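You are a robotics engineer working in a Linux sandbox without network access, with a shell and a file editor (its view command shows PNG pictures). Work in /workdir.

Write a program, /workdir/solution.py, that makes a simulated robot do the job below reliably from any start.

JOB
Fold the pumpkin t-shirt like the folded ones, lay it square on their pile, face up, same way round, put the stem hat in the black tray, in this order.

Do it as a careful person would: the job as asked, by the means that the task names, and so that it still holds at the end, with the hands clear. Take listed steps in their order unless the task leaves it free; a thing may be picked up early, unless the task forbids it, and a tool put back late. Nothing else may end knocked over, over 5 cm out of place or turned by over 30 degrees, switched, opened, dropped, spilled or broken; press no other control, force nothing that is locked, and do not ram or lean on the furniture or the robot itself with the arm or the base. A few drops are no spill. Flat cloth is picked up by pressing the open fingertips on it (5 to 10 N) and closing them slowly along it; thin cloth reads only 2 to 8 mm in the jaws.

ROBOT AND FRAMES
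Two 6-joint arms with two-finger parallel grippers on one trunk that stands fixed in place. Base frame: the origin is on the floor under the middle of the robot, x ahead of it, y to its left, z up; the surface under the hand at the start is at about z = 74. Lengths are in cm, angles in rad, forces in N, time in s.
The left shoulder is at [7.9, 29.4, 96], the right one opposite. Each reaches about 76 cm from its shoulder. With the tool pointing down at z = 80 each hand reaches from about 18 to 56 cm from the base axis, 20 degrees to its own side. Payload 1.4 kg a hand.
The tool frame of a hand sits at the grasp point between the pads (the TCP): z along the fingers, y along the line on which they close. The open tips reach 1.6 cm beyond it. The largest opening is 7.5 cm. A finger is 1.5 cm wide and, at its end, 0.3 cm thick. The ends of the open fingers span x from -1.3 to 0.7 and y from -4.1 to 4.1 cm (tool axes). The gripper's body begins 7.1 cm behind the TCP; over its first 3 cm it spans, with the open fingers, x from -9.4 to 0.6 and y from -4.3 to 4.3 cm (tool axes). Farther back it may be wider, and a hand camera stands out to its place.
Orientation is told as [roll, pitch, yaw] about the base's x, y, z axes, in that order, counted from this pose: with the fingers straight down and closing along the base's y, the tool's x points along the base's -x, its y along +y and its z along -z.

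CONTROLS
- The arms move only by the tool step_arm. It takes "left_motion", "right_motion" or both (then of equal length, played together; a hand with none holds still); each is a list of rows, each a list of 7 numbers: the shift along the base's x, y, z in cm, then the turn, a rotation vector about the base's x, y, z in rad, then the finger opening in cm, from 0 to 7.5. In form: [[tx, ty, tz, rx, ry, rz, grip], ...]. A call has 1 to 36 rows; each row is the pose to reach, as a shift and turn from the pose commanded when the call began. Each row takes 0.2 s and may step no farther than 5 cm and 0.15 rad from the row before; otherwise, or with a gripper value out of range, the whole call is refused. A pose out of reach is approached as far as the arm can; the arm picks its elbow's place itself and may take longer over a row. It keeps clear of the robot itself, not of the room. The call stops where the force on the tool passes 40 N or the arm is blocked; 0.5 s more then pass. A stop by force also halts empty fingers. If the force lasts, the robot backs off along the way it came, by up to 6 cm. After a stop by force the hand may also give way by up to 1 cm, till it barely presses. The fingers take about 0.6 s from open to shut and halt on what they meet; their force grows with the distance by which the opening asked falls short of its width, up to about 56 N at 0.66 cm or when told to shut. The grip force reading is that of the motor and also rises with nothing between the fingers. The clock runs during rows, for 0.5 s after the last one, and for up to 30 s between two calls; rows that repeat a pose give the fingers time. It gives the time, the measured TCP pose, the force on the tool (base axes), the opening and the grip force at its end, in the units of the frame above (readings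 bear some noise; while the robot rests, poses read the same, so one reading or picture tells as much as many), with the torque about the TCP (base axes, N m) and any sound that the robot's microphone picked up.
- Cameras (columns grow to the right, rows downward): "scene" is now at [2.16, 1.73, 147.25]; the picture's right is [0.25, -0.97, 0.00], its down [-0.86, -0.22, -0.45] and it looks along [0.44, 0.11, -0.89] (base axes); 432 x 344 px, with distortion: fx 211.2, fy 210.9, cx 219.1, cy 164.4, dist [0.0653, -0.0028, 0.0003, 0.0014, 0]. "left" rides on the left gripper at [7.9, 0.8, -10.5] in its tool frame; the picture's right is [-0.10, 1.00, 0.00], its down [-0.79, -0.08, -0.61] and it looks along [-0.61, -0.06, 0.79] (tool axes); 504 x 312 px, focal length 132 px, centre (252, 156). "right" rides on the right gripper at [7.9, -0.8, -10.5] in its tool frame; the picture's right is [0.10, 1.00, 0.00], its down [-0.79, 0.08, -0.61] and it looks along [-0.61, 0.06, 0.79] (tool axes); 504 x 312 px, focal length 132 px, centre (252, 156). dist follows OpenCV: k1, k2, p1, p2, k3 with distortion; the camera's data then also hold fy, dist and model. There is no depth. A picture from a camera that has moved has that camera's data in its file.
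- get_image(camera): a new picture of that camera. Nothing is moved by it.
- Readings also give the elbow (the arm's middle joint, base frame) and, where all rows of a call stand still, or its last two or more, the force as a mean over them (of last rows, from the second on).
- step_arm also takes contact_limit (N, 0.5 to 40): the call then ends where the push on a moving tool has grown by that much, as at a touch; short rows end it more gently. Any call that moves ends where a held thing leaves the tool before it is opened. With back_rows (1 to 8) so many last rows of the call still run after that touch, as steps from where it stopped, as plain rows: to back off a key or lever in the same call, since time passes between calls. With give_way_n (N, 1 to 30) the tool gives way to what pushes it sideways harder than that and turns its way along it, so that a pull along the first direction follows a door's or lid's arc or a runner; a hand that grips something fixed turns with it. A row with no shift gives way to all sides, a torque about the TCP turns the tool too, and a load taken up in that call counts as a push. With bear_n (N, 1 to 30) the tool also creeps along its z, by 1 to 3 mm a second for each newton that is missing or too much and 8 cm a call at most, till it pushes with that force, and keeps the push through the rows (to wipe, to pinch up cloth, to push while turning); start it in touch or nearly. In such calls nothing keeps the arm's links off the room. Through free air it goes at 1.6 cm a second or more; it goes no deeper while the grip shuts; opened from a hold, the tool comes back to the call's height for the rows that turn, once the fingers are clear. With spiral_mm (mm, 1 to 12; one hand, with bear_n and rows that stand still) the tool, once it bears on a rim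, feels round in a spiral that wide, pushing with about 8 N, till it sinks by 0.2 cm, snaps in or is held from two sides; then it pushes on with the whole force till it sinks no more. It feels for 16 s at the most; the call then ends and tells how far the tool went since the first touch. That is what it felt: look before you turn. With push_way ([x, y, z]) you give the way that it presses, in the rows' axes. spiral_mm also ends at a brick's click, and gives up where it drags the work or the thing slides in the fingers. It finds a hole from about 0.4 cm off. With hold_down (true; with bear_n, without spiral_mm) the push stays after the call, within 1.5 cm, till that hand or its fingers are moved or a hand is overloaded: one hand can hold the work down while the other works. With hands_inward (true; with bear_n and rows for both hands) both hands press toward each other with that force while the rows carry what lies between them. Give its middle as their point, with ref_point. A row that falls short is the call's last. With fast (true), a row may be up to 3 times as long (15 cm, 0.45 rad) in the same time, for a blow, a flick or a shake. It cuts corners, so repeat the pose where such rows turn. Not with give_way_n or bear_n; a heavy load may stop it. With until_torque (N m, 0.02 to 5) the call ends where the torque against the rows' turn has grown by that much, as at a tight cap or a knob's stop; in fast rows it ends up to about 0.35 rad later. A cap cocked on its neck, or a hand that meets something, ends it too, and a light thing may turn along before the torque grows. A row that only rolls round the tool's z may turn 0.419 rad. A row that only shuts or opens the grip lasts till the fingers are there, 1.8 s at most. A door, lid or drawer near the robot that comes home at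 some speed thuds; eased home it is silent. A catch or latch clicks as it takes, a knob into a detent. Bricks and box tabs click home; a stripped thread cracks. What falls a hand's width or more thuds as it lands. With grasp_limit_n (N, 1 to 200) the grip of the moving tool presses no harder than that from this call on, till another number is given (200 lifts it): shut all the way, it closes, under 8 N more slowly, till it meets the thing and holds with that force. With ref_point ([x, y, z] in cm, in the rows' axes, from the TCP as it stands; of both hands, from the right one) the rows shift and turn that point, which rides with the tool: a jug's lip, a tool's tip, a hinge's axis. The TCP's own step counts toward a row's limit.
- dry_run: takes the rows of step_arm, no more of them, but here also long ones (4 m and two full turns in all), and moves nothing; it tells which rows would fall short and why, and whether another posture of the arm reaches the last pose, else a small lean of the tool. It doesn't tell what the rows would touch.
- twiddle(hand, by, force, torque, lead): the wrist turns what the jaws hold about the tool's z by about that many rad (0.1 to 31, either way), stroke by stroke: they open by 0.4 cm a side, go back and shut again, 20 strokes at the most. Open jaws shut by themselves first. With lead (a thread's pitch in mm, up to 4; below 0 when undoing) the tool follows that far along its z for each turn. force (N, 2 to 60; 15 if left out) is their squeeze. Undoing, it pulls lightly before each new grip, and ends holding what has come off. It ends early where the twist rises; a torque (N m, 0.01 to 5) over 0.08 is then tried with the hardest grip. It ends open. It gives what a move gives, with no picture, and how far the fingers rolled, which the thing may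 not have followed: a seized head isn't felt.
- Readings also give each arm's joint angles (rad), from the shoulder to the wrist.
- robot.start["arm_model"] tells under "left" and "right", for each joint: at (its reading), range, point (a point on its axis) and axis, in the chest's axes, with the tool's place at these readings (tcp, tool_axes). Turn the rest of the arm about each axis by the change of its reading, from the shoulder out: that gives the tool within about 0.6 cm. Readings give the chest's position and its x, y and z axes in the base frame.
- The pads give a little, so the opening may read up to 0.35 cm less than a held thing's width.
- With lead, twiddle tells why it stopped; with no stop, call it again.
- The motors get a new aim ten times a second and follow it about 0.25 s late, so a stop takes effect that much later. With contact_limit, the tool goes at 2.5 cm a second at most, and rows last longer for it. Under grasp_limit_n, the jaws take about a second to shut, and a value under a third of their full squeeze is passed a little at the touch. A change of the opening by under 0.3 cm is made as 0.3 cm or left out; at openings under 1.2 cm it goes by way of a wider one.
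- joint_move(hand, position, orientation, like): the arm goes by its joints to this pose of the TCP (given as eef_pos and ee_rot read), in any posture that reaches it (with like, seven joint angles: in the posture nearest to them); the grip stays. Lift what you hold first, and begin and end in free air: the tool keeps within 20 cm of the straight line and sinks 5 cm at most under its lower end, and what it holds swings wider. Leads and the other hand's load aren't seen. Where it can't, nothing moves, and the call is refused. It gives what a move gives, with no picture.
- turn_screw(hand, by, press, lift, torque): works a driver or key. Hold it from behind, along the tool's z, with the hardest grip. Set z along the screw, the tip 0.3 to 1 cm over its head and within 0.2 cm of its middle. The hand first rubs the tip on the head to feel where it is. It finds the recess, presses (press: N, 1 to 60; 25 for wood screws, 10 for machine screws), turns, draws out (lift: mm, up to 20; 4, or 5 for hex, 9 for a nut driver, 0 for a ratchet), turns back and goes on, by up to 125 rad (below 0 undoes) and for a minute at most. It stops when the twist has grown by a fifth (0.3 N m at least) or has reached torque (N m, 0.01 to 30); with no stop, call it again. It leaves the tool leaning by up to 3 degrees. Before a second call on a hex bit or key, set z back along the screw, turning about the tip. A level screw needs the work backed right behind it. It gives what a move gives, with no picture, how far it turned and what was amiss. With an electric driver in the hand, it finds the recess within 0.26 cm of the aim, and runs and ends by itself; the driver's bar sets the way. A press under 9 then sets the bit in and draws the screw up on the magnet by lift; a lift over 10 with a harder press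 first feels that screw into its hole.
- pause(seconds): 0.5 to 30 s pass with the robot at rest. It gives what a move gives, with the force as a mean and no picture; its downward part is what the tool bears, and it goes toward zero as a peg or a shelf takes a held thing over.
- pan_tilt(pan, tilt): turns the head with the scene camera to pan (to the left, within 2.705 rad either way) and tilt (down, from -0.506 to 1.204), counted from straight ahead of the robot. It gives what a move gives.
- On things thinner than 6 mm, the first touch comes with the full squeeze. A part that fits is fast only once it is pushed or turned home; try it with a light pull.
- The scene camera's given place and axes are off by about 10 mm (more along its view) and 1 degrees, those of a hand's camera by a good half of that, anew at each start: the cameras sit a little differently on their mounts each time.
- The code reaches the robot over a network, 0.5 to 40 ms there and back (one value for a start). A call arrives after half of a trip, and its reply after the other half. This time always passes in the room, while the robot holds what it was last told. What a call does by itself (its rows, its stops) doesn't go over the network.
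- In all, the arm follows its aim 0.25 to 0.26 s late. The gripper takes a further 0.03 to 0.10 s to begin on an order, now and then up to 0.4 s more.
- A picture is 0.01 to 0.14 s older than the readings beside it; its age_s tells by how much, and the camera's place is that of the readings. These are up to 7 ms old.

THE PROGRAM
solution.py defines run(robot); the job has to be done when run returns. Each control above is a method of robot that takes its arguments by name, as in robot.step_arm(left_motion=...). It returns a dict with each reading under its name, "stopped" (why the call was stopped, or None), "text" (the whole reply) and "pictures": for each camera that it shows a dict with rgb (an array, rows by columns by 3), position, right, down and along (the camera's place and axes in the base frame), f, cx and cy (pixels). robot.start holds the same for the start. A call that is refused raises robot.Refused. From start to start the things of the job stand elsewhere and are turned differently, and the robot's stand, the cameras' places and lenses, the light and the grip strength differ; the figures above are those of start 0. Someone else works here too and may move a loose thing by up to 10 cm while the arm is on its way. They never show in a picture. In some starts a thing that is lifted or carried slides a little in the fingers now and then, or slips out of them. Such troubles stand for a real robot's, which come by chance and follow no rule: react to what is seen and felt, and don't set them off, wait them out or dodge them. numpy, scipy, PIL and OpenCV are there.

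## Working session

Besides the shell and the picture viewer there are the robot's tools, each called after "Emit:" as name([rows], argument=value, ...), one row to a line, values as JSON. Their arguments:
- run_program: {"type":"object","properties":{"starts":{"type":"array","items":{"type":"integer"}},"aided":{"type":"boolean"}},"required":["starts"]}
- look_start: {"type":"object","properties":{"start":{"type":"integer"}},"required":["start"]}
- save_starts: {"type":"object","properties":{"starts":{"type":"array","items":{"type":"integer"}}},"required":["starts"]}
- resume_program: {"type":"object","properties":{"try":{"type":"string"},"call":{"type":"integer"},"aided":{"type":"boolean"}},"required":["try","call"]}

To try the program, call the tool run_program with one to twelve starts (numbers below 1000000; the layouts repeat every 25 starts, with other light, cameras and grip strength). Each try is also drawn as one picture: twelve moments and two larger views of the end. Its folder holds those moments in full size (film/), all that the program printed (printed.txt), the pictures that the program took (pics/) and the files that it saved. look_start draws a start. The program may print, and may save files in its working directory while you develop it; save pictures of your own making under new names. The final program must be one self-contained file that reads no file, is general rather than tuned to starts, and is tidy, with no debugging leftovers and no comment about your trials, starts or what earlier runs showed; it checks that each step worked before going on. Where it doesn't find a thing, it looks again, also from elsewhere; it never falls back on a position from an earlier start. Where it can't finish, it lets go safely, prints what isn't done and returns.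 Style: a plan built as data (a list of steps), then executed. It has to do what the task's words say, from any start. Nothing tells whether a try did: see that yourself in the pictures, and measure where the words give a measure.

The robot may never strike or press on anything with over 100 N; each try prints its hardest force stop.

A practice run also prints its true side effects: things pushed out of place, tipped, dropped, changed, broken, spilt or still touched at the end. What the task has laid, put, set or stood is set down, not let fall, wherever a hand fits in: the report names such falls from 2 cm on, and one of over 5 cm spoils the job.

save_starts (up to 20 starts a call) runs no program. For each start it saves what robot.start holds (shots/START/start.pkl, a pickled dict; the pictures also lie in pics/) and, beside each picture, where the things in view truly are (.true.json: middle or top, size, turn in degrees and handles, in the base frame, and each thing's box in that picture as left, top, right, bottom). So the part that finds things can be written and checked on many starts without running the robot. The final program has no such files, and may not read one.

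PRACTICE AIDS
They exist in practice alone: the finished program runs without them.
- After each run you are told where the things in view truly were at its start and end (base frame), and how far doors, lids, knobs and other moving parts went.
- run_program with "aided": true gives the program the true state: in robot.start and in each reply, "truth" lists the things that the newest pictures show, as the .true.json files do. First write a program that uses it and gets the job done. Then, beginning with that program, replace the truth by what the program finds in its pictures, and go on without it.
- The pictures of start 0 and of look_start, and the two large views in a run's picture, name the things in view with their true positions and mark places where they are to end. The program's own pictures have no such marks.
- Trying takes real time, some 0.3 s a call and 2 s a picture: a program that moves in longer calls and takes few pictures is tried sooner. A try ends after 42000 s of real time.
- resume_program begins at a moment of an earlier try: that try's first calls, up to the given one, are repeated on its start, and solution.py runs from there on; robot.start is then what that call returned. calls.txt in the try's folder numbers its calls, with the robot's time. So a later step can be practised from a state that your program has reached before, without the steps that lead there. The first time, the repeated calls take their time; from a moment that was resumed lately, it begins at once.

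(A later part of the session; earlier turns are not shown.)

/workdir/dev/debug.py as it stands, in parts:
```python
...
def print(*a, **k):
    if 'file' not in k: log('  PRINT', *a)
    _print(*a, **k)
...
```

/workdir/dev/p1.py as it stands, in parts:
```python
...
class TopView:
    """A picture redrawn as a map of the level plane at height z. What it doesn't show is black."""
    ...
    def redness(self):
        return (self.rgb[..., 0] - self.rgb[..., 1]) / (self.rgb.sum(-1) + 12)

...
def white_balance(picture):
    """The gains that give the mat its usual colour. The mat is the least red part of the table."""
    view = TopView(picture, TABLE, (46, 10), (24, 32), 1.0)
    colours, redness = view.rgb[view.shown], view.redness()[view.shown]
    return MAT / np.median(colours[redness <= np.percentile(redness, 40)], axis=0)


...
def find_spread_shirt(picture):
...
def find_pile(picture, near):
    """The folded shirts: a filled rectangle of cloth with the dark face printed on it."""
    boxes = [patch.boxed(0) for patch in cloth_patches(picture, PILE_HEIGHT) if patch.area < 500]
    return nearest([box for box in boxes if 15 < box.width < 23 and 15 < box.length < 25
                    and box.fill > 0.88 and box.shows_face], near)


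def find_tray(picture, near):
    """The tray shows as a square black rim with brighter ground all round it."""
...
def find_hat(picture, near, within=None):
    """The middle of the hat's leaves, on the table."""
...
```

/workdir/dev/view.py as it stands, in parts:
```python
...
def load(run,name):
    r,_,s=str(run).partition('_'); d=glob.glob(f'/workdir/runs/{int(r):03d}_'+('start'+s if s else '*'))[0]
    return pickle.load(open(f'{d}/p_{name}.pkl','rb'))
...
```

```bash
cd /workdir/dev; sed -n 315,365p p2.py; cat fake.py; cat view.py sv.py last.py
```

```text
    shifts = []
    for hand, side in SIDES.items():
        shift, fit = match(job.eyes.from_hand(hand), frame.polygon(outline),
                           frame.at(corner[0], side * corner[1]), levels, **window)
        if fit > 0.5:
            shifts.append(shift)
    return frame.shifted(np.mean(shifts, axis=0)) if shifts else frame


def fold_across(job):
    """Lift the hem till the shirt slides within reach, then lay it on the shoulders."""
    arms, shirt = job.arms, job.shirt.shifted(job.bias)
    left, right = (job.outermost(side, last=3)[1] for side in (1, -1))
    hem = shirt.shifted(shirt.v * (left + right) / 2)
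    pinches = corner_pinches(hem, left - right + 0.4, depth=2.4, thickness=0.8, scoop=HEM_SCOOP)
    gap, offset = take_edge(job, hem, pinches, 6)
    job.learn_bias(pinches.values())
    shirt = job.shirt.shifted(job.bias)
    carry(arms, shirt.shifted(offset * shirt.v), gap + 2, [(2.5, 6, 0), (2.5, 11, -5), (2.5, HEM_APEX, -10)])
    check_hold(arms, SIDES)
    shirt = shirt.shifted(shirt.u * min(0, 2.5 + 45.5 - HEM_APEX - NAPE[0]))
    end = NAPE[0] - HEM_SHORT
    for stop, search in (((end - 11, 13.5, -5), 5.0), ((end - 4.5, 7, 0), 3.0)):
        carry(arms, shirt.shifted(offset * shirt.v), gap + 2, [stop])
        shirt = sight_corners(job, shirt, shirt_outline((1, -1)), (38.5, 7.5), (TABLE + 0.2, TABLE + 0.9),
                              size=search + 1, search=search)
    carry(arms, shirt.shifted(offset * shirt.v), gap + 2, [(end - 2, HEM_DROP + 1, 0)] + [(end, HEM_DROP, 0)] * 2, 2)
    release(arms, SIDES, shirt.u)
    part_hands(arms, shirt)


def is_packet(job):
    job.see_packet()
    return job.cloth.length < 26


def is_turned(job):
    return job.turned and abs(job.cloth.frame.deg) < 9


def turn_packet(job):
    """Turn the packet on the table till its open end faces the robot."""
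    packet = job.cloth.frame.shifted(job.bias)
    by = -1.15 * packet.deg if job.turned else -192 - packet.deg
    yaw = heading(packet.origin - SHOULDER["left"]) - by / 2
    shift = vec(39.5, job.pile.centre[1] + job.bias[1] + 31.5, TABLE) - packet.origin
    drag(job.arms, "left", Pose(packet.at(0, 0, 2.5), upright(yaw), 7.4),
         [(shift * share, upright(yaw + by * share)) for share in (0.25, 0.5, 0.75, 1)], 10)
    job.turned = True
    job.arms.move({"left": [Pose(job.arms.aim["left"].tip + 3 * UP, upright(yaw + by / 2))]})
    job.see_packet()
# offline smoke test: an ideal robot that returns saved pictures
import sys,pickle,glob,json,os,numpy as np,runpy
from scipy.spatial.transform import Rotation as Rot
from view import load
def things(n): return json.load(open(glob.glob(f'/workdir/shots/{n}/pics/*scene.true.json')[0]))['things']
def centre(n,name): return np.array([t for t in things(n) if t['name']==name][0]['centre'])*[1,1,0]
class Fake:
    class Refused(Exception): pass
    def __init__(s,n):
        s.start=pickle.load(open(f'/workdir/shots/0/start.pkl','rb')); s.s=dict(s.start); s.s['stopped']=None; s.s['text']=''; s.phase=0; s.n=n
    def step_arm(s,**kw):
        s.s=dict(s.s); n=None
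        for h in ('left','right'):
            m=kw.get(h+'_motion')
            if m is None: continue
            m=np.array(m); assert len(m)<=36 and n in (None,len(m)); n=len(m)
            full=np.vstack([np.zeros(7),m]); st=np.linalg.norm(np.diff(full[:,:3],axis=0),axis=1).max(); r=Rot.from_rotvec(full[:,3:6]); tr=(r[1:]*r[:-1].inv()).magnitude().max()
            assert st<=5 and tr<=.15 and m[:,6].min()>=0 and m[:,6].max()<=7.5,(st,tr)
            s.s[h+'_eef_pos']=np.array(s.s[h+'_eef_pos'])+m[-1,:3]; s.s[h+'_ee_rot']=list((Rot.from_rotvec(m[-1,3:6])*Rot.from_euler('xyz',s.s[h+'_ee_rot'])).as_euler('xyz'))
            s.s[h+'_opening']=round(max(.8,m[-1,6]),2)
            if 'bear_n' in kw: s.s[h+'_eef_pos'][2]=75.8
        s.s['time_s']+=.2*n+.5; return s.s
    def get_image(s,camera):
        if camera!='scene': return s.s
        p=[s.start['pictures']['scene'],None,load('15_0','B')[0],load('15_0','P')[0],load('15_0','X')[0],load('15_0','T')[0],load('19_0','Y')[0],load('19_0','Y')[0]][s.phase]
        if p is None: p=dict(s.start['pictures']['scene'])
        d=centre(s.n,'pumpkin t-shirt')-centre(0,'pumpkin t-shirt'); d[0]*=s.phase<3
        return {**s.s,'pictures':{'scene':{**p,'position':p['position']+d}}}
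    def pan_tilt(s,**k): return s.s
    def pause(s,**k): return s.s
os.makedirs('/tmp/f',exist_ok=True); os.chdir('/tmp/f')
for n in sys.argv[1:]:
    os.environ['START']=n; g=runpy.run_path('/workdir/solution.py'); G=g['run'].__globals__; r=Fake(int(n)%25)
    G['match']=lambda *a,**k:(np.zeros(3),1.); G['mount_error']=lambda *a:np.zeros(3)
    fh=G['find_hat']; G['find_hat']=lambda p,near,within=None: near if within else (near if r.phase==7 else fh(p,near))
    def stepper(st,phase):
        def act(job): job.bias=np.array([1.3,.5,0]); st.act(job); r.phase=phase; job.see_shirt() if phase==3 else job.see_packet() if phase==5 else 0
        return st._replace(act=act)
    P=G['PLAN']
    for i,st in enumerate(P):
        for key,ph in (('left side',1),('right side',2),('pull',3),('hem up',4),('round',5),('lay the',6),('hat',7)):
            if key in st.name: P[i]=stepper(st,ph)
        if 'left side' in st.name: P[i]=P[i]._replace(done=lambda job,d=st.done:d(job) or r.phase>=1)
    if 'D' in G: G['D'].resume=None
    g['run'](r); print(n,'t',round(r.s['time_s']))
import numpy as np, cv2, pickle, sys, glob, os
def project(p,P):
    d=np.asarray(P,float)-p['position']; z=d@p['along']; x=d@p['right']/z; y=d@p['down']/z
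    if 'dist' in p:
        k1,k2,p1,p2,k3=p['dist']; r=x*x+y*y; s=1+k1*r+k2*r*r+k3*r**3
        x,y=x*s+2*p1*x*y+p2*(r+2*x*x),y*s+p1*(r+2*y*y)+2*p2*x*y
    u=p['cx']+p['f']*x; v=p['cy']+p.get('fy',p['f'])*y
    return np.where(z>0,u,-1),np.where(z>0,v,-1)
def top(p,z=74.3,x=(12,72),y=(-42,52),s=8,grid=True):
    X,Y=np.meshgrid(np.arange(x[1],x[0],-1/s),np.arange(y[1],y[0],-1/s),indexing='ij')
    u,v=project(p,np.stack([X,Y,np.full_like(X,z)],-1))
    im=cv2.remap(np.ascontiguousarray(p['rgb'][:,:,::-1]),u.astype('f4'),v.astype('f4'),cv2.INTER_CUBIC)
    if grid:
        for a in range(int(np.ceil(x[0]/10))*10,x[1],10):
            cv2.putText(im,str(a),(0,int((x[1]-a)*s)+4),0,.4,(255,255,255),1)
            for b in range(int(np.ceil(y[0]/10))*10,y[1],10):
                cv2.drawMarker(im,(int((y[1]-b)*s),int((x[1]-a)*s)),(255,255,255),0,5)
                cv2.putText(im,str(b),(int((y[1]-b)*s)-8,10),0,.4,(255,255,255),1)
    return im
def tile(ims,n):
    h=max(i.shape[0] for i in ims); w=max(i.shape[1] for i in ims)
    ims=[cv2.copyMakeBorder(i,0,h-i.shape[0]+2,0,w-i.shape[1]+2,0) for i in ims]
    while len(ims)%n: ims.append(np.zeros_like(ims[0]))
    return np.vstack([np.hstack(ims[i:i+n]) for i in range(0,len(ims),n)])
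def load(run,name):
    r,_,s=str(run).partition('_'); d=glob.glob(f'/workdir/runs/{int(r):03d}_'+('start'+s if s else '*'))[0]
    return pickle.load(open(f'{d}/p_{name}.pkl','rb'))
if __name__=='__main__':
    # view.py run cols name[:t] ...   (t: top view)
    run=sys.argv[1]; ims=[]
    for n in sys.argv[3:]:
        name,*o=n.split(':'); p,r,_=load(run,name)
        if o and o[0]=='t':
            im=top(p,z=float(o[1]) if len(o)>1 else 74.3,s=5.4)
            for t in r.get('truth',[]):
                if t['name']=='pumpkin t-shirt':
                    for c in t['own_corners']+[t['neck']]: cv2.circle(im,(int((52-c[1])*5.4),int((72-c[0])*5.4)),2,(255,0,0),-1)
        elif o and o[0]=='z': im=cv2.resize(p['rgb'][60:216,126:378,::-1],None,fx=2,fy=2,interpolation=cv2.INTER_CUBIC)
        else: im=np.ascontiguousarray(p['rgb'][:,:,::-1])
        im=cv2.convertScaleAbs(im,alpha=1.25)
        cv2.putText(im,name,(20,im.shape[0]-8),0,.6,(0,255,255),1); ims.append(im)
    cv2.imwrite('/workdir/v/o.png',tile(ims,int(sys.argv[2])))
# sv.py cols run/names/starts : cropped top views round the shirt (names like S5)
from view import *
ims=[]
for spec in sys.argv[2:]:
  run,names,starts=spec.split('/')
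  if '-' in starts: a,b=starts.split('-'); starts=','.join(map(str,range(int(a),int(b)+1)))
  for name in names.split(','):
    for s in starts.split(','):
        try: p,r,_=load(f'{run}_{s}',name)
        except Exception as e: continue
        T=[t for t in r.get('truth',[]) if t['name']=='pumpkin t-shirt']; c=T[0]['centre'] if T else [40,10,74]
        long=T and T[0]['lies_open']>.38; hx=23 if long else 14; hy=(25 if T[0]['lies_open']>.7 else 14) if T else 14
        x=(int(c[0]-hx),int(c[0]+hx)); y=(int(c[1]-hy),int(c[1]+hy)); k=float(os.environ.get('K',6.2))
        im=top(p,z=max(74.3,c[2]+.5),s=k,x=x,y=y,grid=False)
        for t in T:
            for q in t['own_corners']+[t['neck']]: cv2.circle(im,(int((y[1]-q[1])*k),int((x[1]-q[0])*k)),2,(255,0,0),-1)
        im=cv2.convertScaleAbs(im,alpha=1.2); cv2.putText(im,f'{s}/{name}',(2,12),0,.45,(0,255,255),1); ims.append(im)
cols=int(sys.argv[1]); rows=[tile(ims[i:i+cols],cols) for i in range(0,len(ims),cols)]; w=max(r.shape[1] for r in rows)
cv2.imwrite('/workdir/v/o.png',np.vstack([cv2.copyMakeBorder(r,0,0,0,w-r.shape[1],0) for r in rows]))
# last.py cols run starts step cam idx[,idx] [z]: hand pictures by index (negative from the end)
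from view import *
import re
ims=[]; run,starts,key,idx=sys.argv[2:6]
for s in starts.split(','):
    L=open(glob.glob(f'/workdir/runs/{int(run):03d}_start{s}/log.txt')[0]).read(); N=re.findall(rf'pic ({key}\d+)',L)
    for i in idx.split(','):
        try: n=N[int(i)]
        except IndexError: continue
        im=load(f'{run}_{s}',n)[0]['rgb'][60:216,146:358,::-1]; im=cv2.convertScaleAbs(cv2.resize(im,None,fx=1.8,fy=1.8,interpolation=cv2.INTER_CUBIC),alpha=1.25)
        cv2.putText(im,f'{s}/{n}',(4,14),0,.5,(0,255,255),1); ims.append(im)
cv2.imwrite('/workdir/v/o.png',tile(ims,int(sys.argv[1])))
```

```bash
cd /workdir/dev; cat > t.py <<'EOF'
exec(open('p1.py').read())
from view import load
np.set_printoptions(precision=2,suppress=True,linewidth=200)
def bal(p,g): return {**p,'rgb':(p['rgb']*g).astype('f4')}
def red(p,c,half):
    v=TopView(p,74.3,c,half,.3); r=v.redness()[v.shown]; return np.array([np.median(r[r<.05]),np.median(r[r>.05])])
for s in range(50,62):
    p,r,_=load(f'20_{s}','0s0'); g=white_balance(p); q=bal(p,g); c=[t for t in r['truth'] if t['name']=='pumpkin t-shirt'][0]['centre']
    pile=find_pile(q,c); t=find_tray(q,pile.centre+[19,-5,0]); T=[t for t in r['truth'] if t['name']=='black tray']
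    T=T[0]['centre'] if T else t.origin
    out=f"{s} {g} {red(q,c,25)} shirt {find_spread_shirt(q) is not None} hat {find_hat(q,t.origin) is not None} tray {t.origin[:2]} {t.origin[:2]-T[:2]} {find_tray.contrast:.2f}"
    if s!=57:
        G={}
        for h in 'lr':
            p=load(f'20_{s}',f'1{h}0')[0]; G[h]=white_balance(p); out+=f" {h}{red(bal(p,G[h]),c,25)}"
        for n in ('10r2','10r3','S10'):
            try: p,r,_=load(f'20_{s}',n)
            except: continue
            t=find_tray(bal(p,g if n[0]=='S' else G['r']),T); out+=f" |{t and t.origin[:2]-T[:2]} {find_tray.contrast:.2f}"
    print(out)
EOF
python3 t.py
```

```text
50 [1.07 1.24 1.3 ] [-0.07  0.2 ] shirt True hat True tray [ 46.63 -22.36] [-1.07 -0.86] 0.56 l[-0.07  0.18] r[-0.07  0.18] |[0.75 1.  ] 0.69 |[0.5 0. ] 0.68 |[-1.   -0.75] 0.55
51 [0.98 1.14 1.19] [-0.07  0.2 ] shirt True hat True tray [ 47.33 -15.41] [0. 0.] 0.61 l[-0.08  0.16] r[-0.07  0.16]
52 [1.35 1.64 1.68] [-0.07  0.2 ] shirt True hat True tray [ 48.21 -26.26] [0.51 0.24] 0.63 l[-0.06  0.18] r[-0.03  0.19]
53 [0.95 1.22 1.3 ] [-0.07  0.2 ] shirt True hat True tray [ 49.65 -33.86] [-3.05 -2.36] 0.68 l[-0.04  0.18] r[-0.03  0.17]
54 [1.06 1.29 1.29] [-0.07  0.2 ] shirt True hat True tray [ 48.17 -31.01] [0.47 0.49] 0.64 l[-0.04  0.18] r[-0.03  0.17] |[-2.25 -1.25] 0.44 |[24.  -7.5] 0.42 |[0.25 0.5 ] 0.63
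55 [0.94 1.18 1.21] [-0.07  0.2 ] shirt True hat True tray [ 48.32 -23.09] [ 0.62 -1.59] 0.60 l[-0.06  0.16] r[-0.04  0.18] |[-1.  -0.5] 0.61 |[24.   15.75] 0.34 |[ 0.75 -1.75] 0.56
56 [1.1  1.25 1.21] [-0.07  0.19] shirt True hat True tray [ 53.42 -22.5 ] [ 0.72 -1.  ] 0.59 l[-0.07  0.18] r[-0.04  0.18] |[ 0.5  -0.25] 0.57 |[ 0.75 23.75] 0.34 |[-0.75 -3.75] 0.45
57 [1.29 1.03 0.82] [-0.07  0.2 ] shirt True hat True tray [ 48.69 -16.8 ] [ 0.99 -0.3 ] 0.63
58 [0.94 1.1  1.07] [-0.07  0.19] shirt True hat True tray [ 50.96 -26.29] [-1.74  0.21] 0.62 l[-0.06  0.17] r[-0.04  0.18]
59 [1.24 1.43 1.36] [-0.07  0.2 ] shirt True hat True tray [ 49.05 -17.65] [ 1.35 -1.15] 0.67 l[-0.07  0.18] r[-0.06  0.19] |[-0.5  0.5] 0.65 |[-0.75  0.  ] 0.59 |[ 1.5 -1. ] 0.62
60 [1.23 1.41 1.29] [-0.07  0.2 ] shirt True hat True tray [ 54.4  -25.83] [1.7  0.67] 0.60 l[-0.07  0.19] r[-0.06  0.18]
61 [1.08 1.27 1.26] [-0.07  0.2 ] shirt True hat True tray [ 53.43 -33.79] [ 0.73 -2.29] 0.63 l[-0.02  0.19] r[-0.03  0.18]
```

```bash
cd /workdir/dev; K=5 python3 sv.py 12 20/S3,S6,S7,S9/50-61; python3 a1.py 20; python3 a2.py 20; cat a1.py a2.py
```

```text
50 w[19.  18.3 17.8] hem v[-4.9  6.4] tipL[30.1 -4.6] tipR[32.  -0.4] top77.8 |l o0.2 in0.3 d[ 1.7 22.8  3.4] n1 |l o0.13 in-1.3 d[ 1.5 22.8  3.2] n3
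51 w[17.1 17.6 17.8] hem v[-4.2  5. ] tipL[31.4 -4.9] tipR[29.5  2.5] top78.3 |l o0.22 in0.7 d[ 1.5 22.8  3.6] n1 |l o0.12 in-0.7 d[ 1.4 22.7  3.3] n3
52 w[17.3 17.5 17.3] hem v[-2.2  5.7] tipL[30.4 -5.1] tipR[30.2  5.1] top76.4 |l o0.18 in0.9 d[ 1.5 22.7  3.4] n1 |l o0.18 in-0.1 d[ 1.7 23.   3. ] n3
53 w[14.8 16.8 18.3] hem v[-6.3  3.5] tipL[30.3 -4. ] tipR[33.4  2.7] top76.8 |l o0.15 in1.0 d[ 1.6 22.8  4. ] n3 |r o0.15 in2.5 d[ 1.9 22.7  4. ] n1
54 w[13.3 14.7 15.9] hem v[-5.4  3.1] tipL[32.6 -6. ] tipR[31.2  6.5] top77.0 |l o0.23 in1.3 d[ 2.1 22.7  3.2] n1 |r o0.28 in1.3 d[ 1.1 22.7  3.4] n1
55 w[17.3 17.5 18.3] hem v[-3.4  5.7] tipL[31.3 -4.7] tipR[32.2  1.6] top77.6 |l o0.22 in0.6 d[ 1.7 22.6  3.4] n1 |l o0.18 in-0.2 d[ 1.8 22.5  3.6] n3
56 w[18.3 17.8 18. ] hem v[-3.2  5.8] tipL[30.9 -4.6] tipR[28.8  3.9] top77.3 |l o0.2 in0.3 d[ 2.  22.8  3.7] n1 |l o0.16 in-1.2 d[ 0.6 22.8  3.1] n3
58 w[14.3 15.5 15.5] hem v[-2.6  4. ] tipL[32.4 -5.7] tipR[28.5  5.9] top77.3 |l o0.22 in1.2 d[ 2.1 22.5  3.6] n1 |l o0.19 in0.2 d[ 1.4 22.6  3.8] n3
59 w[13.9 15.3 16.6] hem v[-3.   6.5] tipL[30.1 -5.7] tipR[32.9  5.4] top76.6 |l o0.2 in1.0 d[ 1.4 22.6  3.3] n1 |l o0.36 in1.4 d[ 1.2 22.9  3.3] n1
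60 w[13.8 14.8 14.8] hem v[2.6 6.5] tipL[30.3 -5.7] tipR[31.7  0.8] top78.1 |l o0.19 in1.2 d[ 2.  22.6  3.7] n1 |l o0.18 in1.8 d[ 1.3 22.7  4.4] n3
61 w[15.5 16.5 16.3] hem v[-1.4  5. ] tipL[31.2 -4.9] tipR[28.7 -0.2] top79.1 |l o0.37 in1.2 d[ 2.  23.   3.4] n1 |l o0.16 in-1.1 d[ 0.8 22.6  3. ] n3
50 o 0.47 0.44 end 0.47 0.45 slide -6.4 seen-neck [-1.5  0. ] [-1.4  0.2] tips-neck [-6.3  0.8 76.8] gap 12.3 hem-neck [-3.9 -4. ] len 19.4 n 1
51 o 0.28 0.34 end 0.28 0.34 slide -7.8 seen-neck [-1.6  0.3] [-1.2  0.8] tips-neck [-5.8  1.7 76.8] gap 12.2 hem-neck [-3.5 -4.8] len 20.3 n 1
52 o 0.22 0.18 end 0.22 0.18 slide -8.1 seen-neck [0.2 2.4] [-0.1  2.4] tips-neck [-4.8  3.4 76.5] gap 14.0 hem-neck [-2.9 -0.8] len 19.1 n 3
53 o 0.22 0.2 end 0.22 0.2 slide -7.1 seen-neck [-0.2 -0.4] [-0.7 -0.4] tips-neck [-5.5 -0.1 76.7] gap 14.0 hem-neck [-5.3 -2.5] len 18.6 n 2
54 o 0.17 0.12 end 0.17 0.12 slide -8.2 seen-neck [-2. -0.] [-1.1  0.2] tips-neck [-5.5 -0.1 76.6] gap 14.3 hem-neck [-4.5 -7.8] len 22.5 n 3
55 o 0.4 0.33 end 0.4 0.33 slide -7.6 seen-neck [-1.3 -0.3] [-1.1 -0. ] tips-neck [-5.8  0.1 76.7] gap 12.0 hem-neck [-2.9 -3.9] len 18.2 n 1
56 o 0.52 0.32 end 0.52 0.32 slide -8.8 seen-neck [-0.2  0.4] [-0.6  0.6] tips-neck [-5.2  2.1 76.8] gap 12.4 hem-neck [-1.4 -2.4] len 18.2 n 3
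58 o 0.43 0.24 end 0.43 0.24 slide -8.4 seen-neck [-1.3  2.8] [-0.7  2.7] tips-neck [-5.4  2.5 76.6] gap 10.7 hem-neck [-1.3 -2.9] len 19.0 n 2
59 o 0.22 0.25 end 0.22 0.25 slide -8.3 seen-neck [-2.  -1.5] [-1.2 -1.4] tips-neck [-5.8 -1.4 76.5] gap 12.9 hem-neck [-3.6 -4. ] len 21.2 n 1
60 o 0.22 0.19 end 0.22 0.19 slide -5.7 seen-neck [-3.3  0.2] [-2.3  0.5] tips-neck [-7.   0.7 76.8] gap 11.9 hem-neck [-5.1 -7.1] len 21.8 n 8
61 o 0.32 0.39 end 0.32 0.39 slide -7.8 seen-neck [0.3 1. ] [-0.   1.3] tips-neck [-4.8  2.1 76.8] gap 13.3 hem-neck [-1.2 -3.4] len 20.3 n 3
# a1.py run starts : side folds
import sys,re,glob
exec(open('p1.py').read())
from view import load
np.set_printoptions(precision=1,suppress=True,linewidth=200)
run=int(sys.argv[1])
def sh(r): return [t for t in r['truth'] if t['name']=='pumpkin t-shirt'][0]
for d in sorted(glob.glob(f'/workdir/runs/{run:03d}_*')):
    s=d.split('start')[1]; L=open(d+'/log.txt').read()
    try: t0=sh(load(f'{run}_{s}','S0')[1]); p,r,_=load(f'{run}_{s}','S3')
    except Exception as e: continue
    t=sh(r); hem=np.mean(t0['own_corners'][:2],0); S0=Frame(hem,heading(np.array(t0['neck'])-hem))
    patch=nearest(cloth_patches(p,.5),t['centre']); F,share=fit_outline(p,patch,shirt_outline((1,-1)),S0)
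    u,v=F.local(patch.points); w=[np.ptp(v[abs(u-k)<1]) for k in (4,20,34)]
    T=Frame(np.array(t['neck'])-38.5*F.u,F.deg); c=np.array(T.local(t['own_corners'])).T
    out=f"{s} w{np.array(w)} hem v{c[:2,1]} tipL{c[2]} tipR{c[3]} top{t['top_z']}"
    for k in (2,3):
        sec=L.split(f'== {k} ')[1].split('== ')[0]
        P=re.findall(r'pinch_up (.)\[(.*?)\]\[(.*?)\].* o(\S+)/',sec); W=re.findall(r'swing .\[(.*?)\]',sec)
        a=np.array(P[-2][1].split(),float); b=np.array(W[-1].split(),float); S=S0
        if k==3:
            t2=sh(load(f'{run}_{s}','S2')[1]); tipv=S0.local(t2['own_corners'][3])[1]
        else: tipv=23
        out+=f" |{P[-1][0]} o{P[-1][3]} in{abs(tipv)-abs(S0.local(a)[1]):.1f} d{np.array([(b-a)@S.u,abs((b-a)@S.v),(b-a)[2]])} n{sec.count('press')}"
    print(out)
# a2.py run : cross fold
import sys,re,glob
import numpy as np
from view import load
np.set_printoptions(precision=1,suppress=True,linewidth=200)
run=int(sys.argv[1]); K=sys.argv[2] if len(sys.argv)>2 else '6'
def sh(r): return [t for t in r['truth'] if t['name']=='pumpkin t-shirt'][0]
A=lambda s:np.array(s.split(),float)
for d in sorted(glob.glob(f'/workdir/runs/{run:03d}_*')):
    s=d.split('start')[1]; L=open(d+'/log.txt').read()
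    try:
        sec=L.split(f'== {K} ')[1].split('== ')[0]; t=sh(load(f'{run}_{s}','S'+K)[1]); t0=sh(load(f'{run}_{s}',K+'s0')[1])
        C=re.findall(r'carry l\[(.*?)\].* o(\S+)/.* r\[(.*?)\].* o(\S+)/',sec); l,r=A(C[-1][0]),A(C[-1][2])
    except Exception as e: continue
    n=np.array(t['neck']); M=re.findall(r'match \[(.*?)\] q(\S+) at \[(.*?)\]',sec)[-4:]; c=np.array(t['own_corners'])
    print(s,'o',C[0][1],C[0][3],'end',C[-1][1],C[-1][3],'slide',round(n[0]-t0['neck'][0],1),'seen-neck',*[(A(M[k][2])+A(M[k+1][2]))/2-n[:2] for k in (0,2)],'tips-neck',(l+r)/2-n*[1,1,0],'gap',round(l[1]-r[1],1),'hem-neck',c[:2,0]-n[0],'len',round(np.ptp(np.array(t['corners'])[:,0]),1),'n',sec.count('press'))
```

View /workdir/v/o.png

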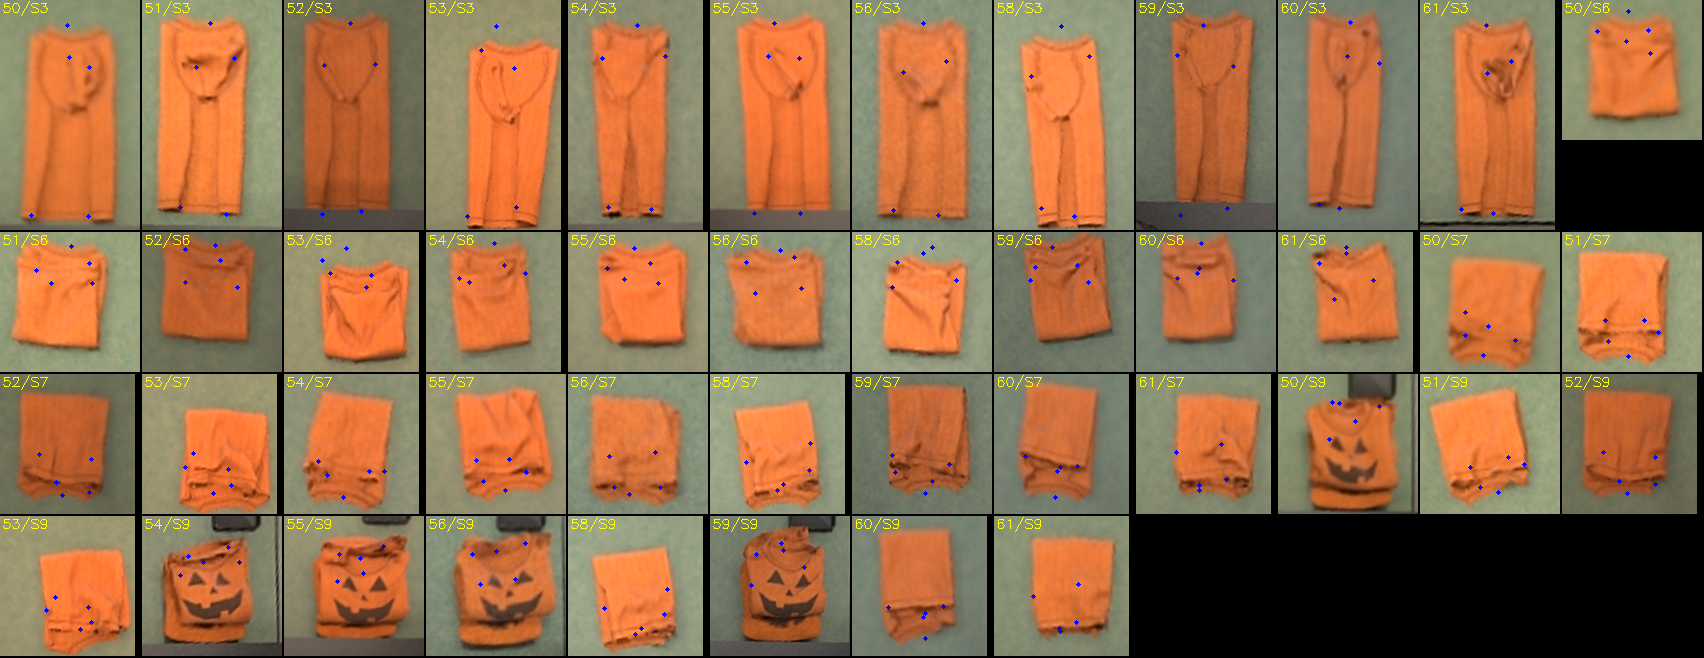

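```bash
cd /workdir/runs; for s in 51 55; do sed -n '/== 9 /,/== 10/p' 020_start$s/log.txt | grep -v "pic\|match" | cut -c1-210 | head -24; done; cd ../dev; python3 - <<'EOF'
from view import load
for run in ('19_0','20_50'):
    p,r,_=load(run,'Y' if run=='19_0' else 'S9')
    for t in r['truth']:
        if 'shirt' in t['name'] or 'pile' in t['name']: print(t)
EOF
sed -n '/def bite/,/^def [a-z]/p' e12.py | head -60
```

```text
== 9 lay the shirt on the pile (call 106) bias [-0.25 -0.9 ]
107 [140] park l[24. 49.9 96.1][0 -16 45] F[0 0 -1] o4.08/0 r[24. -44.8 97.3][-3 -15 -29] F[0 0 -1] o3.84/0 
109 [146] come l[32. 31.1 81.7][14 -24 -96] F[1 0 0] o5.48/0 r[31.9 17.6 83.1][-14 -25 95] F[-2 -2 -1] o5.54/0 
112 [146] over_edges l[33.2 30.7 76.7][15 -24 -97] F[-1 1 1] o5.48/0 r[32.8 18.1 78.1][-15 -25 95] F[0 1 1] o5.54/0 
115 [148] over_edges l[32.6 30.1 75. ][15 -24 -97] F[-2 2 11] o5.48/0 r[33.3 17.6 76.3][-15 -25 95] F[0 1 0] o5.54/0 
116 [150] press l[32.6 30.1 74.9][15 -24 -97] F[-2 2 10] o5.48/0 r[33.4 17.7 74.9][-15 -25 95] F[-2 -2 5] o5.54/0 
119 [152] pinch_up l[32.4 30.1 74.7][30 -24 -101] F[0 1 1] o0.0/41 r[35.6 19. 74.7][-35 -24 104] F[1 1 1] o0.28/53 STOP stopped in row 7 (left hand): the force on the tool passed its limit at 52 N (the readings
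  !! stops so far: 1, the hardest at 52 N
  PRINT Trouble in 'lay the shirt on the pile': stopped in row 7 (left hand): the force on the tool passed its limit at 52 N (the readings are from after the stop); the commanded pose is now the measured one
120 [153] let_go r[35.5 18.7 75.2][-34 -23 104] F[0 0 -1] o0.28/53 
  !! stops so far: 1, the hardest at 52 N
121 [154] let_go r[35.8 18.7 75.7][-35 -24 103] F[1 0 0] o5.0/0 
  !! stops so far: 1, the hardest at 52 N
122 [155] rise l[32.2 29.9 87.5][29 -24 -101] F[-1 0 -1] o0.0/40 r[35.5 18.3 86.8][-33 -23 103] F[-1 -2 -1] o5.0/0 
  !! stops so far: 1, the hardest at 52 N
123 [161] park l[24.1 49.7 97.4][0 -16 44] F[-1 0 0] o4.0/0 r[23.5 -45. 97.4][-1 -15 -29] F[0 1 -1] o3.92/0 
  !! stops so far: 1, the hardest at 52 N
125 [167] come l[32.2 31.1 83.1][14 -24 -97] F[0 2 2] o5.52/0 r[31.6 17.3 83.3][-13 -24 94] F[-1 -2 0] o5.6/0 
  !! stops so far: 1, the hardest at 52 N
128 [168] over_edges l[34.1 30.9 77.9][16 -23 -98] F[0 1 1] o5.52/0 r[34. 17.9 77.7][-13 -23 94] F[1 1 -1] o5.6/0 
  !! stops so far: 1, the hardest at 52 N
131 [169] over_edges l[33.4 30.8 76. ][15 -24 -98] F[-1 1 1] o5.52/0 r[35.3 18.2 76.1][-13 -24 94] F[-1 -1 1] o5.6/0 
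  !! stops so far: 1, the hardest at 52 N
132 [171] press l[33.4 30.8 74.9][15 -24 -98] F[-1 2 7] o5.5/0 r[35.3 18.5 74.9][-14 -24 95] F[-3 -3 5] o5.32/0 
== 9 lay the shirt on the pile (call 106) bias [-0.3  1.2]
107 [134] park l[24.3 49.8 96. ][0 -16 45] F[0 0 -2] o4.0/0 r[23.9 -44.8 97.1][-3 -16 -29] F[-1 1 -1] o3.96/0 
109 [140] come l[34.2 21.7 81.7][14 -24 -89] F[1 -1 0] o5.61/0 r[35.2 8. 83.1][-14 -24 102] F[-1 -1 -1] o5.35/0 
112 [141] over_edges l[34.9 20.6 76.5][15 -25 -89] F[0 2 1] o5.61/0 r[36.5 8.7 78.2][-15 -25 103] F[0 0 1] o5.35/0 
115 [142] over_edges l[34.6 20.4 75.1][15 -25 -89] F[-2 1 4] o5.61/0 r[36.4 8.2 76. ][-15 -24 103] F[0 0 0] o5.35/0 STOP stopped in row 2 (left hand): the force on the tool passed its limit at 40 N (the reading
  !! stops so far: 1, the hardest at 40 N
  PRINT Trouble in 'lay the shirt on the pile': stopped in row 2 (left hand): the force on the tool passed its limit at 40 N (the readings are from after the stop); the commanded pose is now the measured one
116 [143] rise l[34.4 20.4 87.7][14 -25 -89] F[1 0 -1] o5.61/0 r[36.4 7.9 87.6][-14 -24 103] F[0 0 -1] o5.35/0 
  !! stops so far: 1, the hardest at 40 N
117 [149] park l[24. 49.7 97.5][0 -16 45] F[0 0 -1] o3.89/0 r[24.1 -44.8 98.3][-3 -16 -29] F[-1 1 -1] o4.05/0 
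  !! stops so far: 1, the hardest at 40 N
119 [155] come l[33.8 21.6 83.2][14 -24 -88] F[1 1 0] o5.61/0 r[35.6 8.1 83.8][-15 -25 103] F[-2 -1 0] o5.35/0 
  !! stops so far: 1, the hardest at 40 N
122 [156] over_edges l[35. 20.7 78.1][15 -24 -89] F[0 1 1] o5.61/0 r[36.3 8.7 78.7][-15 -25 103] F[-1 0 1] o5.35/0 
  !! stops so far: 1, the hardest at 40 N
125 [156] over_edges l[34.5 20.1 76.1][15 -25 -89] F[1 0 0] o5.61/0 r[36.6 8.3 76.7][-15 -25 103] F[1 0 0] o5.35/0 
  !! stops so far: 1, the hardest at 40 N
126 [159] press l[34.5 20.1 75. ][15 -25 -89] F[-2 2 9] o5.61/0 r[36.7 8.5 75. ][-16 -25 103] F[-1 -1 5] o5.35/0 
  !! stops so far: 1, the hardest at 40 N
129 [161] pinch_up l[38.6 19.8 75.2][43 -21 -100] F[-2 1 7] o0.84/7 r[40.5 10. 74.7][-43 -23 114] F[-2 -3 6] o0.84/7 
  !! stops so far: 1, the hardest at 40 N
130 [162] pinch_up l[37.5 20.5 75.8][38 -20 -98] F[1 -1 -1] o0.84/8 r[39.8 8.9 75.2][-39 -21 113] F[0 1 0] o0.84/7 
  !! stops so far: 1, the hardest at 40 N
  > take_edge [9.98 0.04]
{'name': 'pumpkin t-shirt', 'centre': [28.8, -16.0, 79.2], 'corners': [[39.2, -7.0, 75.5], [20.6, -7.7, 79.2], [22.1, -24.9, 79.7], [39.7, -24.6, 79.1]], 'top_z': 81.9, 'own_corners': [[40.1, -10.1, 77.8], [39.7, -21.4, 79.1], [27.4, -12.0, 79.6], [29.4, -18.6, 78.6]], 'lies_open': 0.29, 'neck': [36.1, -17.1, 78.8]}
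{'name': 'folded pumpkin t-shirt', 'centre': [28.5, -16.6, 77.0], 'size': [18.0, 19.9, 2.0], 'yaw': -89.0, 'tilt': 0, 'foot_top_z': [76.0, 78.1]}
{'name': 'folded pumpkin t-shirt', 'centre': [29.2, -17.2, 75.0], 'size': [18.0, 19.9, 2.0], 'yaw': -91.0, 'tilt': 0, 'foot_top_z': [73.7, 76.2]}
{'name': 'pumpkin t-shirt', 'centre': [30.3, -16.1, 79.8], 'corners': [[36.8, -6.8, 82.2], [24.6, -7.8, 78.4], [22.7, -25.3, 79.4], [38.8, -24.2, 80.7]], 'top_z': 82.9, 'own_corners': [[38.4, -12.8, 81.1], [37.5, -22.3, 79.6], [31.0, -12.2, 81.4], [34.5, -17.4, 79.0]], 'lies_open': 0.26, 'neck': [38.1, -14.2, 80.3]}
{'name': 'folded pumpkin t-shirt', 'centre': [28.5, -16.6, 77.0], 'size': [18.0, 19.9, 2.0], 'yaw': -89.0, 'tilt': 0, 'foot_top_z': [76.0, 78.1]}
{'name': 'folded pumpkin t-shirt', 'centre': [29.2, -17.2, 75.0], 'size': [18.0, 19.9, 2.0], 'yaw': -91.0, 'tilt': 0, 'foot_top_z': [73.7, 76.2]}
def bite(b,Q,L,W,spec,force,n=8):
    poly=box(Q,L,W); v=W/2-3.; G={}
    for h,s in SIDES.items():
        d,out=spec[h][:2]; G[h]=Grip(Q(-L/2,s*v),Q.u,sideways(h,Q(-L/2,s*v),Q.deg,-tilt_at(spec[h],d+out)),d,poly,1.,out)
    b.go('near',{h:[(g.centre(9)+Q.v*SIDES[h]*5+Q.u*3,g.R,5.5)] for h,g in G.items()},step=4.8,turn=.145)
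    b.go('over',{h:[(g.centre(6),g.R,None),(g.centre(3.5),g.R,g.d+g.out)] for h,g in G.items()})
    aim={}
    for h,g in G.items():
        s,q=match(hand_pic(b,h,'y'+h[0]+'h'),g.poly,g.edge,75.); g.shift=(s@Q.u)*Q.u+np.clip(s@Q.v,-.7,.7)*Q.v
        aim[h]=b.cmd[h][0]+(g.centre(0)-b.pose(h)[0])*[1,1,0]; log('  !! aim',h,s.round(2),round(q,2))
    d=(aim['left']-aim['right'])*[1,1,0]; lack=max(0,12.4-np.linalg.norm(d))
    for h in G: aim[h]=aim[h]+unit(d)*lack/2*SIDES[h]
    b.go('align',{h:[(aim[h]*[1,1,0]+UP*G[h].centre(up)[2],None,None) for up in (3,1.2)] for h in G})
    b.rows({h:[(*b.cmd[h],b.grip[h])]*9 for h in G},'press',bear_n=force,push_way=[0,0,-1])
    for h in G: b.pic(h,'y'+h[0]+'0')
    paths={}
    for h,g in G.items():
        p,R=b.cmd[h]; g0=b.grip[h]; t0=tilt_at(spec[h],g0); paths[h]=[]; t=t0
        for k in range(1,n+4):
            op=g0*max(0,1-k/n); t=min(t+8,tilt_at(spec[h],op)); a0,a=np.radians([t0,t])
            paths[h].append((p+Q.u*(g0*np.cos(a0)-op*np.cos(a))/2*spec[h][5]+UP*(op*np.sin(a)-g0*np.sin(a0))/2,rot(-Q.v*(a-a0))@R,op))
    b.rows(paths,'pinch',bear_n=force,push_way=[0,0,-1])
    for h,g in G.items(): g.at=b.pose(h)[0]
    b.go('ease',{h:[(b.cmd[h][0]*[1,1,0]+UP*(g.at[2]+2),None,0)]*2 for h,g in G.items()})
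    for h in G: b.pic(h,'y'+h[0]+'1')
    return G
def transfer(b,P,T,spec,force):
```

```bash
cd /workdir/dev; sed -n '/== 6 /,/== 7/p' ../runs/020_start52/log.txt | grep -v "match" | cut -c1-190 | tail -22; python3 last.py 4 20 50,52,55,56 6l -6,-3,-2,-1
```

```text
81 [98] pinch_up l[27.2 22.7 75.1][16 -25 -96] F[0 0 1] o0.22/51 r[26.4 10.8 75.8][-17 -27 98] F[-2 -1 6] o0.18/51 
82 [99] pinch_up l[27.5 22.8 76.8][16 -25 -96] F[0 -1 -1] o0.22/51 r[26.5 9.6 76.2][-16 -24 97] F[0 0 -1] o0.18/51 
  > take_edge [11.91  0.88]
83 [101] carry l[27.5 24.2 92.4][11 -25 -94] F[1 0 0] o0.22/51 r[27.3 10.1 92.8][-10 -25 95] F[0 -1 -2] o0.18/50 
84 pic 6l5 [[28.3, 12.7, 93.3], [26.0, 21.8, 93.1], [46.4, 10.9, 74.7], [46.5, 21.1, 76.2]] [54.7, 15.7, 74.2] 94.4
85 pic 6r5 [[28.3, 12.7, 93.3], [26.0, 21.8, 93.1], [46.4, 10.9, 74.7], [46.5, 21.1, 76.2]] [54.7, 15.7, 74.2] 94.4
86 [102] carry l[37.9 23.9 88. ][6 -25 -93] F[-1 -1 0] o0.22/51 r[38.6 9.7 88.4][-7 -26 93] F[-3 -2 -1] o0.18/50 
87 pic 6l6 [[39.3, 12.9, 88.5], [36.5, 21.4, 88.9], [46.4, 10.9, 74.7], [46.4, 21.1, 76.2]] [54.6, 15.8, 74.2] 90.2
88 pic 6r6 [[39.3, 12.9, 88.5], [36.5, 21.4, 88.9], [46.4, 10.9, 74.7], [46.4, 21.1, 76.2]] [54.6, 15.8, 74.2] 90.2
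89 [104] carry l[46.4 25.8 81.2][1 -25 -90] F[-1 -1 0] o0.22/51 r[46.1 11.6 81.3][-1 -35 91] F[-4 -2 0] o0.18/51 
90 pic 6l7 [[47.1, 14.7, 81.4], [45.2, 23.3, 82.4], [46.4, 10.9, 74.7], [46.5, 21.2, 76.2]] [54.6, 15.8, 74.2] 83.4
91 pic 6r7 [[47.1, 14.7, 81.4], [45.2, 23.3, 82.4], [46.4, 10.9, 74.7], [46.5, 21.2, 76.2]] [54.6, 15.8, 74.2] 83.4
92 [106] carry l[50.6 25.8 76.5][0 -25 -90] F[-1 -1 0] o0.22/51 r[50.4 11.8 76.6][-6 -39 94] F[-3 -2 1] o0.18/51 
93 pic 6l8 [[52.0, 14.1, 76.4], [49.6, 23.0, 78.2], [47.0, 11.1, 74.5], [47.9, 21.4, 74.8]] [55.4, 15.6, 74.2] 78.9
94 [108] release l[52.1 27.7 80.8][-1 -25 -89] F[0 0 0] o2.52/0 r[52.1 9. 80.1][-9 -40 95] F[2 0 0] o2.48/0 
95 pic 6l9 [[52.4, 14.4, 75.0], [54.5, 21.3, 76.2], [46.9, 11.0, 74.6], [47.9, 21.4, 75.1]] [55.3, 15.4, 74.2] 77.7
96 [109] part_hands l[49.6 33.6 84.3][0 -25 -89] F[3 1 -1] o2.52/0 r[49.5 3. 83.6][-9 -41 95] F[1 2 0] o2.48/0 
97 [110] rise l[49.3 33.5 85.8][-1 -25 -89] F[1 0 -1] o2.52/0 r[49.1 2.6 84.4][-8 -40 94] F[2 0 -2] o2.48/0 
98 [116] park l[24. 50.4 98.1][0 -16 45] F[1 0 -1] o3.85/0 r[23.4 -44.8 97.3][-3 -15 -29] F[0 0 -1] o4.0/0 
99 pic 6s1 [[52.4, 14.4, 75.0], [54.5, 21.3, 76.2], [46.9, 11.0, 74.6], [47.9, 21.4, 75.1]] [55.3, 15.4, 74.2] 77.7
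  > after: True shirt [25.87 15.55] 0.2 box [46.61 17.18] -4.0 [19.79 17.89  1.  ]
== 7 turn the folded shirt round (call 99) bias [-1.35  0.5 ]
```

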